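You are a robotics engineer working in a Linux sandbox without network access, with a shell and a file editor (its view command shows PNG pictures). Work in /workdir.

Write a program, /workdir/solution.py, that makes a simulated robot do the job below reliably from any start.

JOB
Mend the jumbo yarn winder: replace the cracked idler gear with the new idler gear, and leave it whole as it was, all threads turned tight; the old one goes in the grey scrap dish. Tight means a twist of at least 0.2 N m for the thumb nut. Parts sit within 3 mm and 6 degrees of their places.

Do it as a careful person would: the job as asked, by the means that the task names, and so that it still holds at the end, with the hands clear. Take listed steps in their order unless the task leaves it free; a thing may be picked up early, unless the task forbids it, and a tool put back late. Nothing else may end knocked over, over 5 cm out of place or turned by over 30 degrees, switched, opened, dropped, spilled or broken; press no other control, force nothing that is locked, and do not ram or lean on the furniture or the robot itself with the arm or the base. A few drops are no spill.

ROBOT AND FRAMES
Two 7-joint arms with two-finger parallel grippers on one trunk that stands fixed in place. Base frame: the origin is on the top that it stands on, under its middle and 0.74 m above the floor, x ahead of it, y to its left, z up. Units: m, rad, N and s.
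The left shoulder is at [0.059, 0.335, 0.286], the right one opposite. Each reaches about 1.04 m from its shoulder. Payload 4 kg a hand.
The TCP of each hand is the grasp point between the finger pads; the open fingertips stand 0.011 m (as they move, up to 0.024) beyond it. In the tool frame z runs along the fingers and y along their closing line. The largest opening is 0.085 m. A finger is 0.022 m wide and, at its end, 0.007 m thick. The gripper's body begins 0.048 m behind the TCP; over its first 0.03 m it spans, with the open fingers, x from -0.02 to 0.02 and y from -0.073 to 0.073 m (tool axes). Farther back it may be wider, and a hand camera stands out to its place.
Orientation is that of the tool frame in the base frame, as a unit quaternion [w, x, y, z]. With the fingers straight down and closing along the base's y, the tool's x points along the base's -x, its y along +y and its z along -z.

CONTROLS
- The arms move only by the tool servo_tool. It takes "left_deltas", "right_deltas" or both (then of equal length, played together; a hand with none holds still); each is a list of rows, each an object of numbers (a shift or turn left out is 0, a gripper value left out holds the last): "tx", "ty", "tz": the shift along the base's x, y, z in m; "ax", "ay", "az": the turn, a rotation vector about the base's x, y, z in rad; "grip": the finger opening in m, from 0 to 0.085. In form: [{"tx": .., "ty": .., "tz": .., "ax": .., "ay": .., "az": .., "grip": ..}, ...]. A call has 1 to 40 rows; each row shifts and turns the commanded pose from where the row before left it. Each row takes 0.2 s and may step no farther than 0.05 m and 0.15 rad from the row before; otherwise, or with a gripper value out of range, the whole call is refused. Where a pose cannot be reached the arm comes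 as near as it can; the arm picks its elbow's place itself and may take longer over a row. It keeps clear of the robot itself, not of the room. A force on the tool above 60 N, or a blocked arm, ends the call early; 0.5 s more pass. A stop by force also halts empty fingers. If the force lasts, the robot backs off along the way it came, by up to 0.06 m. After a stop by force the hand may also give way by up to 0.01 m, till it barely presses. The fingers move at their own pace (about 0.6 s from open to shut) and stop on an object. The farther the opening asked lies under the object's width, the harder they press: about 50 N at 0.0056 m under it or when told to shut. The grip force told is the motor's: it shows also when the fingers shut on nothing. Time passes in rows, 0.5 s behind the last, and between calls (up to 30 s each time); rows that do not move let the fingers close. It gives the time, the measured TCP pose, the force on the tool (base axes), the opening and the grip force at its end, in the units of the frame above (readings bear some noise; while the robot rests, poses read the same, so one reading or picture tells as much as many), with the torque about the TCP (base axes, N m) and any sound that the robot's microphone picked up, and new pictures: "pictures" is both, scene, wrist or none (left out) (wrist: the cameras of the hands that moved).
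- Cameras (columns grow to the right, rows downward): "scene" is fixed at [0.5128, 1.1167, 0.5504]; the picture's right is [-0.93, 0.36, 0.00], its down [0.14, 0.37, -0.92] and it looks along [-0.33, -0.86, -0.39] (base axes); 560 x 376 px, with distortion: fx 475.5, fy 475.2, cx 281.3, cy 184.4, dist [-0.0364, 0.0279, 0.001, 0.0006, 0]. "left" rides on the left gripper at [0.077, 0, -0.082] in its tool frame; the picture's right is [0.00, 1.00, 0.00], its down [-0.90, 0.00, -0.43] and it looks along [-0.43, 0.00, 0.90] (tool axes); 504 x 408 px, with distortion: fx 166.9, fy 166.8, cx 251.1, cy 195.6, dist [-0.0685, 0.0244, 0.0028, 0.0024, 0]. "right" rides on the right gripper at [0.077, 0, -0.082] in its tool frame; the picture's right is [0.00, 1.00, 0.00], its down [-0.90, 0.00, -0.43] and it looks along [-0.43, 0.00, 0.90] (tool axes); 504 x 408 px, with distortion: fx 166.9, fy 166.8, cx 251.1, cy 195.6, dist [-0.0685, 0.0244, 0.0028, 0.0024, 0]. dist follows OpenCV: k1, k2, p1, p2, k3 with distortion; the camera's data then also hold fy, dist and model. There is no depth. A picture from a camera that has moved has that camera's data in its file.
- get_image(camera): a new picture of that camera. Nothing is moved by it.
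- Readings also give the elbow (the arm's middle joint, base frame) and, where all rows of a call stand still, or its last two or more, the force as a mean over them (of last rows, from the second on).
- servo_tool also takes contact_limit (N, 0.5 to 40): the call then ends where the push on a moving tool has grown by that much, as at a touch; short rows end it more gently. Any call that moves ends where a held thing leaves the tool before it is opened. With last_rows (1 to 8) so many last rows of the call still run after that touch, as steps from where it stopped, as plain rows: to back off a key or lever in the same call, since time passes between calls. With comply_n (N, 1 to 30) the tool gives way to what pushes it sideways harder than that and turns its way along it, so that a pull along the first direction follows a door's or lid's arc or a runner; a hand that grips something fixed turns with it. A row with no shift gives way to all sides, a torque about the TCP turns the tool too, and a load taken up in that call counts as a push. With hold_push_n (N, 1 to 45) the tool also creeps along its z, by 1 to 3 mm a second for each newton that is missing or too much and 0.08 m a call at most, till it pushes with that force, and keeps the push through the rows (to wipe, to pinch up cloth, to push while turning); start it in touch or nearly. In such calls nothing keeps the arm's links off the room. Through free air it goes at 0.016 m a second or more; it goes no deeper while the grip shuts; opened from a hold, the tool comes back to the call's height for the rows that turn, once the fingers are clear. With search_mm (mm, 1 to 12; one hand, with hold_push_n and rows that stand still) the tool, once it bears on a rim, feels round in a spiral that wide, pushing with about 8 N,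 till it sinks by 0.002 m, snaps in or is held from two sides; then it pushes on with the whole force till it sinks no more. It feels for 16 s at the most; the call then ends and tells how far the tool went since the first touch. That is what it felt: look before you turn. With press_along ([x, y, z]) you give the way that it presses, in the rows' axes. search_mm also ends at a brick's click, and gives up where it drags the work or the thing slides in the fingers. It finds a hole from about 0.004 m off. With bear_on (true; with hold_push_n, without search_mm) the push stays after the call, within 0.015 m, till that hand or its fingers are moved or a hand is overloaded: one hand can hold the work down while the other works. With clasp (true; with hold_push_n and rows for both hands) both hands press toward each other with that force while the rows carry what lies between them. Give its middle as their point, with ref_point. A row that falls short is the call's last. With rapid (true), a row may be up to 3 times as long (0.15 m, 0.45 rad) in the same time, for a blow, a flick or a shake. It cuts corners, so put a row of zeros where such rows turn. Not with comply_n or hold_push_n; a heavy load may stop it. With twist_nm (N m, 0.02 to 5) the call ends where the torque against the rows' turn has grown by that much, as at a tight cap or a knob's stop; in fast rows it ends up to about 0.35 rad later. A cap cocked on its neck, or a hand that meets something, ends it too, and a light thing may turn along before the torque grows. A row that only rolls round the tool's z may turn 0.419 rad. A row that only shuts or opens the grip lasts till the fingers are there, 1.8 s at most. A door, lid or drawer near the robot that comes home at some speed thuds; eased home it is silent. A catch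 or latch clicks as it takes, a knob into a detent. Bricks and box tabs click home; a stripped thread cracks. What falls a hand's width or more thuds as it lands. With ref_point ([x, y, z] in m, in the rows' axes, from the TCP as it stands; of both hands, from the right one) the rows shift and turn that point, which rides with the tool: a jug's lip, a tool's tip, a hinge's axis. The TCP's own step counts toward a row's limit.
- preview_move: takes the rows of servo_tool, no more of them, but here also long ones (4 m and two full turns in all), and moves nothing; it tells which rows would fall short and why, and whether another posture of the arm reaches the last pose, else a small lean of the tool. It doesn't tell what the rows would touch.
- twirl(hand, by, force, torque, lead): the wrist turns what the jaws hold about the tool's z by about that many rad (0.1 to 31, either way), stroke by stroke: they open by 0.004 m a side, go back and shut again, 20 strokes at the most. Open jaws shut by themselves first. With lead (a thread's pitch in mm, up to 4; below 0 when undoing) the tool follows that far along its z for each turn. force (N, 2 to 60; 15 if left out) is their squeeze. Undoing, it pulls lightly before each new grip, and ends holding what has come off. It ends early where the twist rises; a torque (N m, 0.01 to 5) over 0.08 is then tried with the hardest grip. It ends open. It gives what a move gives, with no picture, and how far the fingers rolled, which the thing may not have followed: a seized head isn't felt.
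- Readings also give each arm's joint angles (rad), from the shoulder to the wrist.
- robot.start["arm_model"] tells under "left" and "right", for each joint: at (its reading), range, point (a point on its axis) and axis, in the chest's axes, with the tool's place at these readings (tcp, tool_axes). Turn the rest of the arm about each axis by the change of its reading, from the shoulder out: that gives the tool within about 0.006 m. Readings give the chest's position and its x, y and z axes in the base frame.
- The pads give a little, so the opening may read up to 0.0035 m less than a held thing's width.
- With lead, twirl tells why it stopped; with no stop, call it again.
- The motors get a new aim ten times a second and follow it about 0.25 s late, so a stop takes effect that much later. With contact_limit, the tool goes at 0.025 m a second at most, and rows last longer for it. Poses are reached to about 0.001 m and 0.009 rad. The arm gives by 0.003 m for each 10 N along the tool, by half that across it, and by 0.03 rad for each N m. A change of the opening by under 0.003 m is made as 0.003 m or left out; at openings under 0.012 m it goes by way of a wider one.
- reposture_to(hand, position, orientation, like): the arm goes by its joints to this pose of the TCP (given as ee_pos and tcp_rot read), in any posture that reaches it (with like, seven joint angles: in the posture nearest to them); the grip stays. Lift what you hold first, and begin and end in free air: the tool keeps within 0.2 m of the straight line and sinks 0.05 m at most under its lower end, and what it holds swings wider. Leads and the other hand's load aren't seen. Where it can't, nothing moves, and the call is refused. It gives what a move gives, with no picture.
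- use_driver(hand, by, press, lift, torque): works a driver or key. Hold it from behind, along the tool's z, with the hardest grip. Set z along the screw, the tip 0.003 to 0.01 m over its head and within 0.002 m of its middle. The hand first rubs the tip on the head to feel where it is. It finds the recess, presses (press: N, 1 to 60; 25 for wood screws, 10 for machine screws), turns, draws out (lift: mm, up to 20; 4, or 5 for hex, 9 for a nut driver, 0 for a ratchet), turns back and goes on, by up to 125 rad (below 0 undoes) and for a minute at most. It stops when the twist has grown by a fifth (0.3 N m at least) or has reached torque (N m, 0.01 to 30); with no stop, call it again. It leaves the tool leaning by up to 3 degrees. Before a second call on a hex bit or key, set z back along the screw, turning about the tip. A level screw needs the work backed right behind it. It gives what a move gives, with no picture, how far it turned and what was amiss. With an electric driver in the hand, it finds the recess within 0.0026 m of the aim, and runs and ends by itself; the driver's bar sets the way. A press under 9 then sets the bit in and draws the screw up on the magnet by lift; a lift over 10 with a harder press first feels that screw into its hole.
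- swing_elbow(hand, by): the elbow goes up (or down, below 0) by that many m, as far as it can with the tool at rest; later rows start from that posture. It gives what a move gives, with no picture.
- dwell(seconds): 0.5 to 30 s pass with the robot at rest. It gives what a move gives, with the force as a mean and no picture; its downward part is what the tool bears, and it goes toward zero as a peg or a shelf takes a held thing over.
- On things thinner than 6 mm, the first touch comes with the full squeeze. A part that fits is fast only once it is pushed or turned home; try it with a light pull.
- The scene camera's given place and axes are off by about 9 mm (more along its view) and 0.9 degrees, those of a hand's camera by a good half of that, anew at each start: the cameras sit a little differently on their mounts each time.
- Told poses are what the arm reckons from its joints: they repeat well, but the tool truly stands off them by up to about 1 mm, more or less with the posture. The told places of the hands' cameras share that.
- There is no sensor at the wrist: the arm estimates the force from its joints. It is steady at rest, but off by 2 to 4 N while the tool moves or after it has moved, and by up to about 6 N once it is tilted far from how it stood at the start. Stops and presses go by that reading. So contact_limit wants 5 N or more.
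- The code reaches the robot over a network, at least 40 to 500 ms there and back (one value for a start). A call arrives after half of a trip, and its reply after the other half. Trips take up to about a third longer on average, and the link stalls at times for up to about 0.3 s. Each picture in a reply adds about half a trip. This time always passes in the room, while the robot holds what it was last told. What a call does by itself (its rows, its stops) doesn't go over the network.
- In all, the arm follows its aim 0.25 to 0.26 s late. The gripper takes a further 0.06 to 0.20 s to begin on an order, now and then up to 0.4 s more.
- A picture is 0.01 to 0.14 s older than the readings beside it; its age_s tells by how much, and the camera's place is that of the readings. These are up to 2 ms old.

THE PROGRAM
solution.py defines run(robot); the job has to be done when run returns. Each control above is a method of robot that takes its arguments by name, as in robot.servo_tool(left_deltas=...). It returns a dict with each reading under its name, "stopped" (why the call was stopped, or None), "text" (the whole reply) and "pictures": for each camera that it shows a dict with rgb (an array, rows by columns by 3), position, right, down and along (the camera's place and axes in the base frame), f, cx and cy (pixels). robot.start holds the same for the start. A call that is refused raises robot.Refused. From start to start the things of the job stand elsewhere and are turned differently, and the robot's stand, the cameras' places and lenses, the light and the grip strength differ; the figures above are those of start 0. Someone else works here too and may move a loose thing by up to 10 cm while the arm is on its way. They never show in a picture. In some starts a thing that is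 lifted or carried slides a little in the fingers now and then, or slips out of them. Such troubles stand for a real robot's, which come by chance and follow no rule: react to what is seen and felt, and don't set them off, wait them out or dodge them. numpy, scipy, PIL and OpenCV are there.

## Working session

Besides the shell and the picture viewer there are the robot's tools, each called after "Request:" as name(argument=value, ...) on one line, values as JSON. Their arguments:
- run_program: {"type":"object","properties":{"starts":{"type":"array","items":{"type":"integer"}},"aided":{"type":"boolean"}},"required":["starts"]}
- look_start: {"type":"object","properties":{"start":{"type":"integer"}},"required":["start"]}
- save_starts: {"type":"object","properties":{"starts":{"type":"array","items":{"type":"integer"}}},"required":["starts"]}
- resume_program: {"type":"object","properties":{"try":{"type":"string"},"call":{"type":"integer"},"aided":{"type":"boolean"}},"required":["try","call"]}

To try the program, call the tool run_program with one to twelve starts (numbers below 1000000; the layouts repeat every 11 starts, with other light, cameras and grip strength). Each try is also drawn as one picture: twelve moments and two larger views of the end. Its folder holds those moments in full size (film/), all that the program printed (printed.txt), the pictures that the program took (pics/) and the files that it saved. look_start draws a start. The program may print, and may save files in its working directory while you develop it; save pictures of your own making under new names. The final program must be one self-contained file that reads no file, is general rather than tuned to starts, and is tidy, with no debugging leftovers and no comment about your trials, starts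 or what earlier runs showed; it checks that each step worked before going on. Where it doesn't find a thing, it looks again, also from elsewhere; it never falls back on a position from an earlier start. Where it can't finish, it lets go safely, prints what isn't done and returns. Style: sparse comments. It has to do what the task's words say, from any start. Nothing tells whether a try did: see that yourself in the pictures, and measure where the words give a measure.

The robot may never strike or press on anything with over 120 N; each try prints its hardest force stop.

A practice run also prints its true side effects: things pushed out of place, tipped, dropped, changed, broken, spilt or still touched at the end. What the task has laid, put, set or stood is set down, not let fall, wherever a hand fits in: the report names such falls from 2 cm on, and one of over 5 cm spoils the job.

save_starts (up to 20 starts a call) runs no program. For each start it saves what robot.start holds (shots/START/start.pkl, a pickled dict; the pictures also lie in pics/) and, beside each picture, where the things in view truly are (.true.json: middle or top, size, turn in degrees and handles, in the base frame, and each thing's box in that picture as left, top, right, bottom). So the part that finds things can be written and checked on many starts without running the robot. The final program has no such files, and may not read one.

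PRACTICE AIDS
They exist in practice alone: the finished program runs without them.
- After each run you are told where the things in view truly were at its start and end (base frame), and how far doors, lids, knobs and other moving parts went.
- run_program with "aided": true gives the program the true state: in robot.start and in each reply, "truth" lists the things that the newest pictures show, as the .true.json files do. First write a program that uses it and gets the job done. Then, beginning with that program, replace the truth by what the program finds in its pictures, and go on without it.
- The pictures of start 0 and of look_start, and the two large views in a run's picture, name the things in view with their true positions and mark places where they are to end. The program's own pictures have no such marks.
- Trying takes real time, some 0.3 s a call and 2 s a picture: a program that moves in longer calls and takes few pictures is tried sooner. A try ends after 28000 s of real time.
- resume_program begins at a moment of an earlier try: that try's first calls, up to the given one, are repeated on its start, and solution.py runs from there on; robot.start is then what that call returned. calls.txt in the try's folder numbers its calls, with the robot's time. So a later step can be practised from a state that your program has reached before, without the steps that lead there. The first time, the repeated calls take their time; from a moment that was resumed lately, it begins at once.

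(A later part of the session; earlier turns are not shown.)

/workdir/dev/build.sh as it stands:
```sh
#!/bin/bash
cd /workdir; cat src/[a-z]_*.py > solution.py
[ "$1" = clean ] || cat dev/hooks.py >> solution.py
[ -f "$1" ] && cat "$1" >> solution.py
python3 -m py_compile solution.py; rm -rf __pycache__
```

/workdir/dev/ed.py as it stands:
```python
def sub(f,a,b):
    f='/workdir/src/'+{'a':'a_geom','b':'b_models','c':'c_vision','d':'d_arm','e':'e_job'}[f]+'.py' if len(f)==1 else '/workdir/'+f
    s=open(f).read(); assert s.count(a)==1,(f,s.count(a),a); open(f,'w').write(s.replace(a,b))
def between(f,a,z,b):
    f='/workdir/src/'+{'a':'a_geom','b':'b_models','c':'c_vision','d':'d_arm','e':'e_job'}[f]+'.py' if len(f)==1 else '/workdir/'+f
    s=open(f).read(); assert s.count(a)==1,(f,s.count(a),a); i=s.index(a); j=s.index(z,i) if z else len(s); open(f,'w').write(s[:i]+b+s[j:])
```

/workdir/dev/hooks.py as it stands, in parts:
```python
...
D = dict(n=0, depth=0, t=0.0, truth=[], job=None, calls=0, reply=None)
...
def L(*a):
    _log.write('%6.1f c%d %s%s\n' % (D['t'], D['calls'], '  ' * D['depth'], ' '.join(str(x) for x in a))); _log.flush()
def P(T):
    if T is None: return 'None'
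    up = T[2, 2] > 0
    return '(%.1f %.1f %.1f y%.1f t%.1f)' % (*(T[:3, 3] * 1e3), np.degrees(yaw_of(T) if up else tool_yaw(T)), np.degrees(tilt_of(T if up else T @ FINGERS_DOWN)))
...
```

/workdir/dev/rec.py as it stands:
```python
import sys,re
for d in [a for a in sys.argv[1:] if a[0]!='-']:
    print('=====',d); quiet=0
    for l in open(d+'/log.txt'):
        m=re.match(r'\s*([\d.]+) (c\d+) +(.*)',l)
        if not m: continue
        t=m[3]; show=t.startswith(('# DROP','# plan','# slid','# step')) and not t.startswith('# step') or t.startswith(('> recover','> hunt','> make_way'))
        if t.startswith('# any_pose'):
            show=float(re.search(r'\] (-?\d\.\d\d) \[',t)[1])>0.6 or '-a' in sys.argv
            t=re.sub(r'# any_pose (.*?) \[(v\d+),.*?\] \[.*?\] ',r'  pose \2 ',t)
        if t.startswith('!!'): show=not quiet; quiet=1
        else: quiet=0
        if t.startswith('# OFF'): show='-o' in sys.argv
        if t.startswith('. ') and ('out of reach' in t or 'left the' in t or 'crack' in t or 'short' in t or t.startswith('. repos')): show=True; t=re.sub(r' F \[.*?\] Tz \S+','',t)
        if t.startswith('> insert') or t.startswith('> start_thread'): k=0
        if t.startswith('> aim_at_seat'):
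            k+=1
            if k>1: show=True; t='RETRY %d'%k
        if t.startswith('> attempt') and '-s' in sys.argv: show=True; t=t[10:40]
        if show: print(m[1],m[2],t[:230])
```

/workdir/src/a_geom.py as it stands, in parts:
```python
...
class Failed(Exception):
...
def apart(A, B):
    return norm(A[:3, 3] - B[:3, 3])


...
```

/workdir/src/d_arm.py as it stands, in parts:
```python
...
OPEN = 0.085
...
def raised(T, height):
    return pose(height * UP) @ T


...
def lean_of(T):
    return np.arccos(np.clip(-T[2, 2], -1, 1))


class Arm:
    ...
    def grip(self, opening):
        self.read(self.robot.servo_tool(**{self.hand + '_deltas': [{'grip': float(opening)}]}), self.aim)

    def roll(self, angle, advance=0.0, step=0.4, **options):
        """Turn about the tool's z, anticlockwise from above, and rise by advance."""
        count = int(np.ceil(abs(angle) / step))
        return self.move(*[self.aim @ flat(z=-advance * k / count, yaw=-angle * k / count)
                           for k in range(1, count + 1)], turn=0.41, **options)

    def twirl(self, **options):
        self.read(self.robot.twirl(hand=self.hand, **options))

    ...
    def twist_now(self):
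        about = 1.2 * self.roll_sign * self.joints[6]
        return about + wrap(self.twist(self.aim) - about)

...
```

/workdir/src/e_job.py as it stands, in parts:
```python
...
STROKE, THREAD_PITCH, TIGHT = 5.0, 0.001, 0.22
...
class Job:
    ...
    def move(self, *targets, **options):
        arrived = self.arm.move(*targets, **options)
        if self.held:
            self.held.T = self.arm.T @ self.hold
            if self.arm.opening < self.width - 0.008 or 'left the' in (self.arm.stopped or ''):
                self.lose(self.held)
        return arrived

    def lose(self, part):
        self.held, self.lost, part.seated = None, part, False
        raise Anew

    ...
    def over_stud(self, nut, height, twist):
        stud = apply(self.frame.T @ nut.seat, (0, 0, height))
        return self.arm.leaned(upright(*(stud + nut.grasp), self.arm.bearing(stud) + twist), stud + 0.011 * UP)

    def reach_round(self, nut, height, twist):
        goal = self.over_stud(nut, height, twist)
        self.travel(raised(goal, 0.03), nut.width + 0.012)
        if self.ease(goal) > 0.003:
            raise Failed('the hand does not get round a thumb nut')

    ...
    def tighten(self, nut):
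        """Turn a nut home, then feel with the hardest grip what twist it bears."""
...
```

```bash
cd /workdir && for s in 102 109 108; do echo == $s; grep -h -A3 "\. twirl" runs/028_start$s/log.txt | grep " \. " | sed -E 's/ q \[.*ez[0-9.]+//; s/ +/ /g; s/the twist at the wrist/tw/; s/the commanded pose.*//; s/\{.by.*\}//' | cut -c1-210 | head -16; done; python3 dev/rec.py runs/028_start* | cut -c1-200
```

```text
== 102
 684.1 c292 . twirl 0  (419.1 186.6 87.9 y-45.5 t0.3) w39.6 g0 F [0.7, -0.3, -1.3] Tz -0.06 fingers rolled: 2.601 | strokes: 3 | stopped: tw rose to the torque asked for
 685.3 c293 . servo 1 (419.1 186.7 87.9 y-45.5 t0.3) w27.3 g41 F [0.8, -0.5, -1.2] Tz 0.11 
 686.3 c294 . servo 10 {'twist_nm': 0.32} (419.1 186.6 87.9 y-46.9 t0.3) w27.3 g41 F [0.7, 0.1, -0.9] Tz -0.39 stopped in row 3 (left hand): the torque grew by the amount asked; 
 687.3 c295 . servo 1 (419.1 186.6 87.9 y-46.3 t0.3) w38.7 g0 F [1.2, -0.4, -1.0] Tz -0.1 
 706.2 c299 . twirl 0  (419.1 186.8 88.4 y46.2 t0.3) w40.7 g0 F [0.4, 0.4, -1.4] Tz 0.09 fingers rolled: 0.017 | strokes: 2 | stopped: tw rose to the torque asked for
 707.4 c300 . servo 1 (419.1 186.8 88.4 y46.2 t0.3) w26.8 g41 F [0.9, -0.2, -1.3] Tz 0.04 
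 708.4 c301 . servo 10 {'twist_nm': 0.32} (419.3 186.9 88.4 y45.4 t0.3) w26.8 g41 F [0.4, -0.8, 1.0] Tz -0.01 stopped in row 2 (left hand): the torque grew by the amount asked; 
 709.8 c302 . servo 1 (419.2 186.9 88.3 y45.9 t0.3) w38.7 g0 F [-0.4, -1.1, 0.0] Tz 0.11 
 726.3 c306 . twirl 0  (418.7 186.6 88.5 y47.2 t0.3) w40.7 g0 F [0.2, 0.2, -0.8] Tz 0.02 fingers rolled: 0.017 | strokes: 2 | stopped: tw rose to the torque asked for
 727.5 c307 . servo 1 (418.7 186.6 88.5 y47.2 t0.3) w26.8 g41 F [0.8, -0.4, -0.8] Tz 0.01 
 728.5 c308 . servo 10 {'twist_nm': 0.32} (418.6 186.5 88.5 y46.3 t0.2) w26.8 g40 F [0.3, 0.7, -0.9] Tz -0.17 stopped in row 2 (left hand): the torque grew by the amount asked; 
 729.7 c309 . servo 1 (418.6 186.6 88.5 y46.9 t0.3) w38.7 g0 F [0.5, 1.7, -1.6] Tz 0.06 
 746.3 c313 . twirl 0  (418.8 186.8 88.6 y47.2 t0.2) w40.7 g0 F [1.3, 0.7, -1.4] Tz -0.02 fingers rolled: 0.017 | strokes: 2 | stopped: tw rose to the torque asked for
 747.3 c314 . servo 1 (418.9 186.8 88.7 y47.1 t0.1) w26.8 g41 F [0.5, 1.1, -1.1] Tz -0.08 
 748.3 c315 . servo 10 {'twist_nm': 0.32} (419.0 186.9 88.7 y46.3 t0.1) w26.8 g41 F [0.7, 0.7, -1.2] Tz -0.36 stopped in row 2 (left hand): the torque grew by the amount asked; 
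 749.3 c316 . servo 1 (419.0 186.9 88.6 y46.8 t0.0) w38.7 g0 F [0.4, 0.2, -1.8] Tz -0.1 
== 109
 827.0 c303 . twirl 0  (419.9 186.9 88.2 y46.2 t0.3) w40.5 g0 F [0.2, -0.3, -2.6] Tz -0.01 fingers rolled: 6.109 | strokes: 6 | stopped: tw rose to the torque asked for
 828.4 c304 . servo 1 (419.9 186.9 88.2 y46.2 t0.3) w26.9 g40 F [0.2, 0.0, -0.7] Tz 0.12 
 832.0 c305 . servo 10 {'twist_nm': 0.32} (419.3 186.8 88.3 y26.6 t0.1) w26.9 g41 F [-1.0, -0.7, 0.9] Tz 0.22 
 833.2 c306 . servo 1 (419.3 186.8 88.3 y26.0 t0.1) w38.9 g0 F [-0.7, -0.9, 0.2] Tz -0.06 
 858.6 c310 . twirl 0  (520.0 186.6 88.2 y-80.9 t0.1) w39.6 g0 F [-1.5, 0.5, -0.7] Tz -0.02 fingers rolled: 3.316 | strokes: 3 | stopped: tw rose to the torque asked for
 860.0 c311 . servo 1 (520.0 186.6 88.1 y-80.9 t0.1) w26.9 g41 F [-1.8, 0.5, -0.8] Tz 0.01 
 861.2 c312 . servo 10 {'twist_nm': 0.32} (520.0 186.5 88.1 y-81.5 t0.2) w26.9 g40 F [-2.3, 0.2, -1.5] Tz 0.0 stopped in row 2 (left hand): the torque grew by the amount asked; 
 862.4 c313 . servo 1 (520.1 186.5 88.0 y-80.9 t0.2) w39.6 g0 F [-2.3, 1.0, -1.5] Tz 0.07 
 888.2 c317 . twirl 0  (519.9 186.7 89.3 y-37.4 t0.2) w39.6 g0 F [1.6, -0.4, -1.4] Tz -0.13 fingers rolled: 1.239 | strokes: 3 | stopped: tw rose to the torque asked for
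 889.6 c318 . servo 1 (519.9 186.7 89.4 y-37.4 t0.2) w26.9 g41 F [2.0, -0.1, -0.7] Tz -0.04 
 893.2 c319 . servo 10 {'twist_nm': 0.32} (519.5 186.9 89.3 y-57.1 t0.2) w26.9 g41 F [-0.5, -0.1, -1.5] Tz 0.17 
 894.5 c320 . servo 1 (519.5 186.9 89.3 y-57.6 t0.1) w38.9 g0 F [-0.3, 0.6, -1.5] Tz -0.13 
== 108
 744.6 c299 . twirl 0  (169.6 536.4 88.3 y19.2 t0.1) w39.6 g0 F [-2.8, 1.8, -2.3] Tz -0.01 fingers rolled: 2.932 | strokes: 4 | stopped: tw rose to the torque asked for
 745.7 c300 . servo 1 (169.6 536.4 88.3 y19.1 t0.1) w26.8 g36 F [-3.1, 1.6, -1.2] Tz -0.12 
 746.7 c301 . servo 10 {'twist_nm': 0.32} (169.6 536.4 88.3 y18.4 t0.1) w26.8 g36 F [-0.7, 1.4, -0.5] Tz -0.23 stopped in row 2 (left hand): the torque grew by the amount asked; 
 748.1 c302 . servo 1 (169.6 536.4 88.3 y18.5 t0.2) w38.8 g0 F [-0.9, 1.7, -0.6] Tz -0.04 
 798.4 c306 . twirl 0  (169.4 536.6 89.7 y-9.1 t0.2) w40.8 g0 F [-1.9, 1.9, -1.9] Tz -0.08 fingers rolled: 5.428 | strokes: 5 | stopped: tw rose to the torque asked for
 799.4 c307 . servo 1 (169.4 536.6 89.8 y-9.1 t0.2) w26.8 g36 F [-2.2, 0.9, -1.9] Tz -0.11 
 800.5 c308 . servo 10 {'twist_nm': 0.32} (169.4 536.6 89.8 y-9.9 t0.2) w26.8 g36 F [-0.6, 0.3, -2.9] Tz -0.25 stopped in row 3 (left hand): the torque grew by the amount asked; 
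 801.6 c309 . servo 1 (169.4 536.6 89.7 y-9.9 t0.2) w38.8 g0 F [-1.4, 0.3, -3.4] Tz -0.11 
 867.1 c313 . twirl 0  (169.5 537.5 90.9 y-85.4 t0.2) w40.4 g0 F [-1.2, 1.0, 0.5] Tz -0.1 fingers rolled: 10.001 | strokes: 6
 868.2 c314 . servo 1 (169.5 537.5 91.0 y-85.4 t0.2) w27.2 g36 F [-1.1, 1.6, 0.5] Tz -0.24 
 869.2 c315 . servo 10 {'twist_nm': 0.32} (169.5 537.6 91.0 y-86.2 t0.2) w27.2 g35 F [-2.5, 1.3, -1.5] Tz -0.3 stopped in row 2 (left hand): the torque grew by the amount asked; 
 870.7 c316 . servo 1 (169.5 537.6 91.0 y-86.0 t0.2) w39.6 g0 F [-2.4, 0.9, -1.6] Tz -0.08 
 894.0 c320 . twirl 0  (169.3 537.1 87.8 y122.4 t0.1) w40.8 g0 F [-0.7, 0.9, -1.9] Tz -0.08 fingers rolled: 0.017 | strokes: 2 | stopped: tw rose to the torque asked for
 895.3 c321 . servo 1 (169.3 537.2 87.9 y122.4 t0.1) w26.8 g36 F [-0.6, 0.8, -0.2] Tz -0.04 
 896.5 c322 . servo 10 {'twist_nm': 0.32} (169.4 537.0 87.9 y120.4 t0.1) w26.8 g36 F [-2.0, 2.3, -0.2] Tz -0.23 stopped in row 3 (left hand): the torque grew by the amount asked; 
 897.6 c323 . servo 1 (169.4 537.1 87.8 y120.8 t0.1) w38.8 g0 F [-1.7, 2.2, -0.9] Tz -0.08 
===== runs/028_start100
404.6 c145 # slid
881.0 c318 !! tighten Failed('a thumb nut bears only -0.03 N m')
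===== runs/028_start101
735.1 c292 . repos 0 {'position': [0.1691, 0.5363, 0.3591], 'orientation': [-0.0030000270003644283, 0.7530067770914908, -0.6580059220799481, 0.0], 'like': [-1.060995238653548, 0.0, -0.0, 1.838, 0.0, 1
881.8 c320 !! tighten Failed('a thumb nut bears only -0.13 N m')
===== runs/028_start102
750.5 c317 !! tighten Failed('a thumb nut bears only -0.26 N m')
===== runs/028_start103
675.2 c293 . repos 0 {'position': [0.1712, 0.5368, 0.3597], 'orientation': [-0.0010000125002344823, 0.753009412676488, -0.6580082251542221, 0.0010000125002343802], 'like': [-1.0595840012639381, 0.0, -
867.3 c349 !! tighten Failed('a thumb nut bears only -0.13 N m')
===== runs/028_start104
28.6 c3 . repos 0 {'position': [0.4232, 0.3407, 0.3817], 'orientation': [0.0009999990000014174, -0.0009999990000015002, 0.9999990000015, 0.0], 'like': [-0.03506639066571288, -0.0, 0.0, 1.524, 0.0, 1.5
405.4 c162 # slid
463.8 c193 . servo 17  (528.4 378.1 57.2 y-85.1 t0.3) w0.0 g32 q [0.2, 0.73, 0.47, 1.77, -0.45, 0.75, 1.98] ez0.60 stopped in row 7 (left hand): the held thing left the tool; the commanded pose is now
463.8 c193 !! gets_to Anew()
463.8 c193 > recover 
482.9 c202   pose v37 1.00 [0.5161 0.4049 0.0051] tilt 1 TRUE d=[0.5 0.3 0.1] y87 t0
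482.9 c202   pose v37 0.99 [0.5161 0.4049 0.0051] tilt 2 TRUE d=[0.5 0.3 0.2] y87 t0
528.5 c210   pose v41 0.91 [0.5159 0.405  0.0054] tilt 0 TRUE d=[0.2 0.4 0.4] y87 t0
564.8 c222 RETRY 2
924.2 c355 !! tighten Failed('a thumb nut bears only -0.09 N m')
===== runs/028_start105
53.6 c15 . repos 0 {'position': [0.2133, 0.6141, 0.3598], 'orientation': [2.8324015243009516e-16, 0.623719077818917, 0.7816479468820401, 0.0009995498041969824], 'like': [-1.0635690442059864, -0.0, 0.0
432.5 c179 . servo 30  (219.6 536.7 129.5 y-90.1 t0.2) w0.0 g39 q [-1.42, 0.25, -0.59, 2.33, 0.24, 0.62, 2.22] ez0.69 stopped in row 30 (left hand): the held thing left the tool; the commanded pose is
432.5 c179 !! gets_to Anew()
432.5 c179 > recover 
450.6 c188   pose v33 1.12 [0.2437 0.4714 0.0545] tilt 136 TRUE d=[-0.6 -0.9  0. ] y24 t137
485.3 c196   pose v37 1.11 [0.2437 0.4718 0.0553] tilt 137 TRUE d=[-0.6 -0.3  0.9] y24 t137
485.3 c196 # plan lean 32 pitch 108 width 58 land 90 strain 0.0
503.3 c198 . repos 0 {'position': [0.2386, 0.4377, 0.3605], 'orientation': [-0.001999431242705726, -0.6548137319861068, 0.7557850097427432, -0.0019994312427056697], 'like': [-0.5171733848058926, 0.0, 
538.7 c212 !! park Anew()
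538.7 c212 > recover 
558.5 c221   pose v44 0.99 [0.2958 0.7854 0.0293] tilt 91 TRUE d=[-0.4 -0.9  0.1] y40 t90
558.5 c221   pose v44 0.99 [0.2959 0.7855 0.0292] tilt 90 TRUE d=[-0.2 -0.7  0.2] y40 t90
591.4 c229   pose v48 1.05 [0.2958 0.7856 0.03  ] tilt 90 TRUE d=[-0.2 -0.6  1.1] y40 t90
591.4 c229 # plan lean 40 pitch 50 width 58 land 12 strain 0.0
624.7 c242 !! park Anew()
624.7 c242 > recover 
645.6 c251   pose v55 1.02 [0.2969 0.7832 0.0117] tilt 3 TRUE d=[ 1.4 -0.7  2.5] y90 t0
645.6 c251   pose v55 0.85 [0.296  0.7828 0.0123] tilt 12 TRUE d=[-0.8 -2.1  3. ] y90 t0
680.9 c259   pose v59 0.98 [0.2967 0.7833 0.0104] tilt 0 TRUE d=[ 0.5 -0.6  1.2] y90 t0
980.2 c384 . repos 0 {'position': [0.1699, 0.5359, 0.3591], 'orientation': [-0.0010001050165405756, 0.7520789724383767, -0.6590692059001201, 0.002000210033080789], 'like': [-1.0633497867598611, 0.0, -
1094.6 c412 !! tighten Failed('a thumb nut bears only -0.22 N m')
===== runs/028_start106
899.3 c316 !! tighten Failed('a thumb nut bears only -0.10 N m')
===== runs/028_start107
404.3 c177 !! fetch Anew()
501.2 c224 # slid
501.2 c224 !! aim_at_seat Anew()
506.0 c226 # slid
721.6 c325 . repos 0 {'position': [0.1696, 0.5364, 0.3599], 'orientation': [0.0009999170103320546, 0.7539374257903814, -0.6569454757881705, 0.0], 'like': [-1.0653442936635347, 0.0, -0.0, 1.831, 0.0, 1
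848.7 c353 !! tighten Failed('a thumb nut bears only 0.03 N m')
===== runs/028_start108
469.4 c195 RETRY 2
708.2 c296 . repos 0 {'position': [0.1698, 0.5363, 0.3593], 'orientation': [2.83276944882399e-16, 0.7502172193320475, -0.661191442637978, 0.0], 'like': [-1.0593326192722086, 0.0, -0.0, 1.834, 0.0, 1.7
898.9 c324 !! tighten Failed('a thumb nut bears only -0.15 N m')
===== runs/028_start109
218.1 c80 . servo 20  (494.0 390.9 48.4 y98.5 t0.1) w0.0 g33 q [0.42, 0.82, 0.89, 1.9, -0.86, 0.85, -0.8] ez0.57 stopped in row 18 (left hand): the held thing left the tool; the commanded pose is now 
218.1 c80 !! gets_to Anew()
218.1 c80 > recover 
238.7 c89   pose v15 1.10 [0.5024 0.3698 0.0062] tilt 8 TRUE d=[ 0.4 -0.4 -2.2] y-165 t0
238.7 c89   pose v15 1.09 [0.5036 0.3707 0.0117] tilt 45 TRUE d=[1.9 0.7 3.3] y-165 t0
270.1 c97   pose v19 0.88 [0.5021 0.3698 0.0079] tilt 7 TRUE d=[-0.1 -0.2 -0.5] y-165 t0
===== runs/028_start110
94.0 c35 . repos 0 {'position': [0.2281, 0.5617, 0.3595], 'orientation': [6.120540973240254e-17, 0.6130398488853084, 0.7900513550071674, 0.0010000650063381866], 'like': [-0.929908888308049, 0.0, 0.0, 
430.3 c180 !! fetch Anew()
529.2 c226 # slid
529.2 c226 !! aim_at_seat Anew()
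537.9 c228 # slid
772.5 c328 . repos 0 {'position': [0.1692, 0.5379, 0.3598], 'orientation': [-0.0020007404109537597, 0.7562798753403962, -0.6542421143817713, 0.002000740410953429], 'like': [-1.0734160594838291, 0.0, -
982.2 c384 !! tighten Failed('a thumb nut bears only -0.03 N m')
===== runs/028_start111
77.3 c29 . repos 0 {'position': [0.3218, -0.2348, 0.3598], 'orientation': [0.0010001955573489946, 0.9801916462020803, -0.1980387203551142, 0.002000391114698123], 'like': [0.3673399206812099, -0.0, 0.0
754.4 c319 !! tighten Failed('a thumb nut bears only -0.26 N m')
```

```bash
cd /workdir && cat > /tmp/e1.py <<'E'
from ed import *
between('e','    def tighten','    def inspect','''    def tighten(self, nut):
        """Turn a nut home, then on with the hardest grip, and feel what twist it bears."""
        arm = self.arm
        for _ in range(4):
            self.reach_round(nut, 0.001, STROKE / 4)
            arm.twirl(by=10, lead=1000 * THREAD_PITCH, torque=0.3)
            home = 'twist' in (arm.stopped or '')
            self.move(self.over_stud(nut, 0.0005, arm.twist_now()))
            arm.grip(0)
            arm.roll(-0.3, step=0.05)
            loaded = arm.torque
            arm.grip(nut.width + 0.012)
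            twist = loaded - arm.torque
            self.move(raised(arm.aim, 0.03), step=0.01)
            if twist > (TIGHT - 0.07 if home else TIGHT):
                return self.tight.add(nut)
        raise Failed('a thumb nut does not get tight')

''')
E
dev/py /tmp/e1.py; for s in 104 108; do awk '/> insert gear bridge|> insert new/{f=1} f' runs/028_start$s/log.txt | grep -E "> insert|fit (gear bridge|new gear)|contact_limit.: 7|# OFF|< aim" | sed -E 's/ q \[.*ez[0-9.]+//; s/ +/ /g; s/the commanded pose.*//' | cut -c1-170 | head -18; done; grep -h "> attempt tighten" -A14 runs/028_start101/log.txt | grep " \. " | sed -E 's/ F \[.*Tz \S+//; s/ +/ /g; s/\{.pos.*\}//' | cut -c1-170 | head -5;  grep -B30 "> attempt tighten" runs/028_start101/log.txt | grep " \. " | head -24| tail -8 | sed -E 's/ F \[.*Tz \S+//; s/ +/ /g' | cut -c1-150
```

```text
 433.0 c178 > insert new gear (0.0 0.0 21.0 y0.1 t0.0) [[0,0,0],[0,0,0],[1,0,0],[-1,0,0],[0,1,0],..] 
 438.6 c180 fit new gear [v33] (469.5 186.3 70.7 y90.1 t0.2) -> (469.5 186.3 70.7 y90.1 t0.1) share 0.96 TRUE d=[-0.6 0.7 0.7] y35 t0 
 438.6 c180 fit new gear [v33] (469.5 188.7 67.7 y90.1 t0.2) -> (469.5 186.4 70.5 y90.0 t0.5) share 0.98 TRUE d=[-0.5 0.8 0.4] y35 t0 
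 438.6 c180 < aim_at_seat (470.3 186.6 62.2 y-89.5 t0.0) 
 447.2 c182 . servo 28 {'contact_limit': 7} (470.0 186.5 61.4 y-89.5 t0.1) w24.0 g43 F [-1.0, -0.7, 3.1] Tz 0.07 
 450.2 c185 fit new gear [v34] (469.9 186.7 21.0 y90.1 t0.0) -> (470.0 186.6 21.0 y90.0 t0.0) share 0.80 TRUE d=[-0. -0.1 0.9] y35 t0 
 455.2 c187 fit gear bridge [v35] (492.3 409.9 -0.0 y77.8 t0.0) -> (492.1 409.9 -0.2 y77.8 t0.0) share 0.97 TRUE d=[0.2 0.6 0.1] y78 t0 
 460.2 c191 fit gear bridge [v36] (492.0 409.5 -0.3 y77.7 t0.2) -> (491.8 409.7 0.2 y77.7 t0.1) share 0.92 TRUE d=[-0.1 0.4 0.4] y78 t0 
 461.9 c192 > insert gear bridge (0.0 0.0 50.0 y0.0 t0.0) [[0,0,0],[0,0,0],[1,0,0],[-1,0,0],[0,1,0],..] 
 528.5 c210 fit gear bridge [v41,v42,v43,v44] (514.8 389.2 0.0 y86.8 t0.0) -> (514.8 389.2 0.0 y86.8 t0.0) share 0.92 TRUE d=[0.2 0.4 0.3] y87 t0 
 544.2 c212 fit gear bridge [v45] (514.8 389.2 0.0 y86.8 t0.0) -> (514.8 389.5 -0.1 y86.7 t0.0) share 0.97 TRUE d=[0.2 0.7 0.2] y87 t0 
 549.1 c216 fit gear bridge [v46] (515.5 388.7 -0.0 y86.7 t0.2) -> (515.3 388.7 0.2 y86.8 t0.1) share 0.90 TRUE d=[-0.3 -0. 0.4] y87 t0 
 550.9 c217 > insert gear bridge (0.0 0.0 50.0 y0.0 t0.0) [[0,0,0],[0,0,0],[1,0,0],[-1,0,0],[0,1,0],..] 
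 555.1 c219 fit gear bridge [v47] (470.9 186.8 91.3 y89.7 t0.1) -> (470.9 186.7 91.3 y89.7 t0.2) share 0.96 TRUE d=[-0. -0.1 0.7] y90 t0 
 555.1 c219 fit gear bridge [v47] (470.9 186.8 91.3 y89.7 t0.1) -> (470.9 186.7 91.3 y89.7 t0.3) share 0.96 TRUE d=[-0. -0.1 0.7] y90 t0 
 555.1 c219 < aim_at_seat (470.5 218.0 75.3 y-90.1 t0.1) 
 562.6 c221 . servo 23 {'contact_limit': 7} (470.5 218.4 82.2 y-90.2 t0.6) w30.1 g43 F [-1.4, -0.2, 0.7] Tz 0.01 stopped in row 21 (left hand): the force on the tool chan
 564.8 c223 fit gear bridge [v48] (470.8 186.9 87.6 y90.0 t0.4) -> (470.7 186.8 88.4 y89.9 t0.7) share 0.95 TRUE d=[-0.2 0.1 0.4] y90 t1 
 423.6 c176 > insert new gear (0.0 0.0 21.0 y-0.2 t0.0) [[0,0,0],[0,0,0],[1,0,0],[-1,0,0],[0,1,0],..] 
 430.4 c178 fit new gear [v33] (221.0 537.2 71.3 y90.0 t0.4) -> (221.0 537.3 71.2 y90.7 t0.4) share 1.00 TRUE d=[-0.1 -0.4 1.2] y146 t0 
 430.4 c178 fit new gear [v33] (221.0 539.7 68.3 y90.0 t0.4) -> (220.9 538.3 69.6 y90.5 t0.6) share 0.98 TRUE d=[-0.2 0.5 -0.5] y146 t0 
 430.4 c178 < aim_at_seat (220.6 536.8 62.2 y-90.4 t0.1) 
 439.2 c180 . servo 29 {'contact_limit': 7} (220.0 536.9 62.3 y-90.2 t0.0) w24.0 g35 F [-2.1, 0.0, -0.4] Tz 0.08 stopped in row 29 (left hand): the force on the tool chan
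 442.8 c183 fit new gear [v34] (220.0 537.0 21.0 y90.0 t0.0) -> (220.2 537.0 21.0 y89.2 t0.0) share 0.70 TRUE d=[0.2 0.3 0.9] y145 t0 
 448.1 c185 fit gear bridge [v35] (139.3 782.2 -0.2 y123.3 t0.0) -> (139.2 782.2 -0.5 y123.3 t0.0) share 0.99 TRUE d=[-0.1 0.5 -0.3] y123 t0 
 454.1 c189 fit gear bridge [v36] (139.7 783.2 -0.3 y123.4 t0.6) -> (139.7 782.0 -0.2 y123.4 t0.4) share 0.96 TRUE d=[-0.7 0.2 -0. ] y123 t0 
 456.0 c190 > insert gear bridge (0.0 0.0 50.0 y0.0 t0.0) [[0,0,0],[0,0,0],[1,0,0],[-1,0,0],[0,1,0],..] 
 461.5 c192 fit gear bridge [v37] (220.2 536.9 91.3 y90.1 t0.4) -> (220.1 536.9 91.3 y90.1 t0.2) share 0.91 TRUE d=[ 0. 0.2 -0.5] y90 t0 
 461.5 c192 fit gear bridge [v37] (220.2 536.9 91.3 y90.1 t0.4) -> (220.1 536.9 91.3 y90.1 t0.1) share 0.91 TRUE d=[ 0. 0.2 -0.5] y90 t0 
 461.5 c192 < aim_at_seat (220.8 569.3 75.3 y-89.8 t0.4) 
 467.5 c194 . servo 22 {'contact_limit': 7} (220.5 569.4 90.2 y-89.8 t0.8) w30.0 g36 F [-1.7, -0.4, -1.2] Tz -0.13 stopped in row 13 (left hand): the force on the tool ch
 469.4 c196 fit gear bridge [v38] (221.1 537.4 87.4 y90.5 t0.1) -> (221.1 537.4 87.5 y90.5 t0.1) share 0.92 TRUE d=[-0.1 -0.4 -0.2] y90 t0 
 469.4 c196 fit gear bridge [v38] (221.1 537.4 87.4 y90.5 t0.1) -> (221.1 537.4 87.5 y90.5 t0.1) share 0.92 TRUE d=[-0.1 -0.4 -0.2] y90 t0 
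 469.4 c196 < aim_at_seat (220.7 569.0 75.3 y-89.8 t0.3) 
 477.0 c198 . servo 23 {'contact_limit': 7} (220.0 568.8 74.9 y-90.0 t0.3) w30.0 g36 F [-4.5, 0.6, 0.6] Tz -0.06 
 480.4 c201 fit gear bridge [v39] (220.0 537.0 50.0 y90.2 t0.0) -> (220.4 536.9 49.8 y89.9 t0.0) share 0.92 TRUE d=[0.4 0.1 0.1] y90 t1 
 728.3 c291 . servo 8 (169.1 536.3 359.1 y-82.3 t0.3) w39.3 g0 q [-2.48, 0.61, -2.18, 1.84, 0.49, 1.66, 1.69] ez0.63 
 735.1 c292 . repos 0  (168.9 536.3 358.8 y-82.2 t0.3) w39.3 g0 q [-0.96, -0.2, 0.1, 1.87, 0.02, 1.47, 2.49] ez0.70 
 743.1 c293 . servo 36 (169.0 536.7 119.3 y132.2 t0.2) w39.3 g0 q [-1.14, 0.18, -0.05, 2.43, 0.01, 0.54, -1.23] ez0.70 
 745.5 c294 . servo 8 {'contact_limit': 8} (168.9 536.3 88.7 y132.5 t0.1) w39.3 g0 q [-1.11, 0.28, -0.03, 2.48, 0.02, 0.38, -1.25] ez0.69 
 771.6 c295 . twirl 0 {'by': 10, 'lead': 1.0, 'torque': 0.3} (170.2 536.6 88.1 y22.1 t0.2) w40.3 g0 q [-1.46, 0.32, -0.45, 2.47, 0.36, 0.4, 0.31] ez0.69 fingers rolled: 2
 693.4 c277 . servo 1 (169.3 536.2 90.1 y-156.1 t0.1) w26.9 g18 q [-0.91, 0.27, 0.21, 2.48, -0.15, 0.39, -2.31] ez0.69 
 698.0 c278 . servo 13 (169.6 536.7 89.8 y-83.0 t0.2) w26.9 g19 q [-2.03, 0.88, -1.5, 2.45, 1.13, 1.02, 1.18] ez0.56 
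 699.2 c279 . servo 1 (169.4 536.6 88.7 y-82.5 t0.2) w35.9 g0 q [-2.02, 0.88, -1.5, 2.45, 1.13, 1.01, 1.17] ez0.56 
 703.7 c280 . servo 13 (168.8 536.8 88.6 y-155.9 t0.2) w35.9 g0 q [-0.87, 0.28, 0.27, 2.49, -0.2, 0.39, -2.25] ez0.69 
 704.7 c281 . servo 1 (169.1 536.5 89.6 y-156.3 t0.2) w35.9 g0 q [-0.87, 0.28, 0.27, 2.49, -0.2, 0.39, -2.25] ez0.69 
 705.9 c282 . servo 1 (169.2 536.0 89.6 y-155.8 t0.1) w26.9 g17 q [-0.87, 0.28, 0.27, 2.49, -0.2, 0.39, -2.25] ez0.69 
 710.5 c283 . servo 13 (169.5 536.4 88.7 y-82.7 t0.2) w26.9 g18 q [-2.01, 0.74, -1.37, 2.45, 1.07, 0.85, 1.28] ez0.60 
 711.7 c284 . servo 1 (169.8 536.4 87.6 y-82.8 t0.2) w35.9 g0 q [-2.0, 0.74, -1.36, 2.45, 1.08, 0.85, 1.28] ez0.60 
```

```bash
cd /workdir && cat > dev/exp3.py <<'E'

# practice: open the hand now and then while carrying, mostly where the load is high
CHANCE, MOST = 0.3, 3
_gets_to = Job.gets_to
def gets_to(self, goal, grip=None):
    rng = D.setdefault('rng', np.random.default_rng(int(self.robot.start['pictures']['scene']['rgb'].sum()) + 1))
    n = D.setdefault('drops', []); part = self.held
    if part and len(n) < MOST and part not in n and lean_of(self.arm.T) < 0.3 and apart(self.arm.T, goal) > 0.1 and rng.random() < CHANCE:
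        n.append(part)
        path = self.path(goal, grip); w = np.array([max((T @ self.hold)[2, 3], 0.001) ** 3 for T in path[2:-3]]); k = 2 + rng.choice(len(w), p=w / w.sum())
        self.move(*path[:k], step=0.04)
        L('# DROP', part.name, 'from', P(part.T))
        self.arm.move(*path[k:k + 2], grip=OPEN); self.arm.grip(OPEN)
        self.lose(part)
    return _gets_to(self, goal, grip)
Job.gets_to = gets_to
E
dev/build.sh dev/exp3.py; rm -rf runs/00* runs/01*
```

```text
(no output)
```

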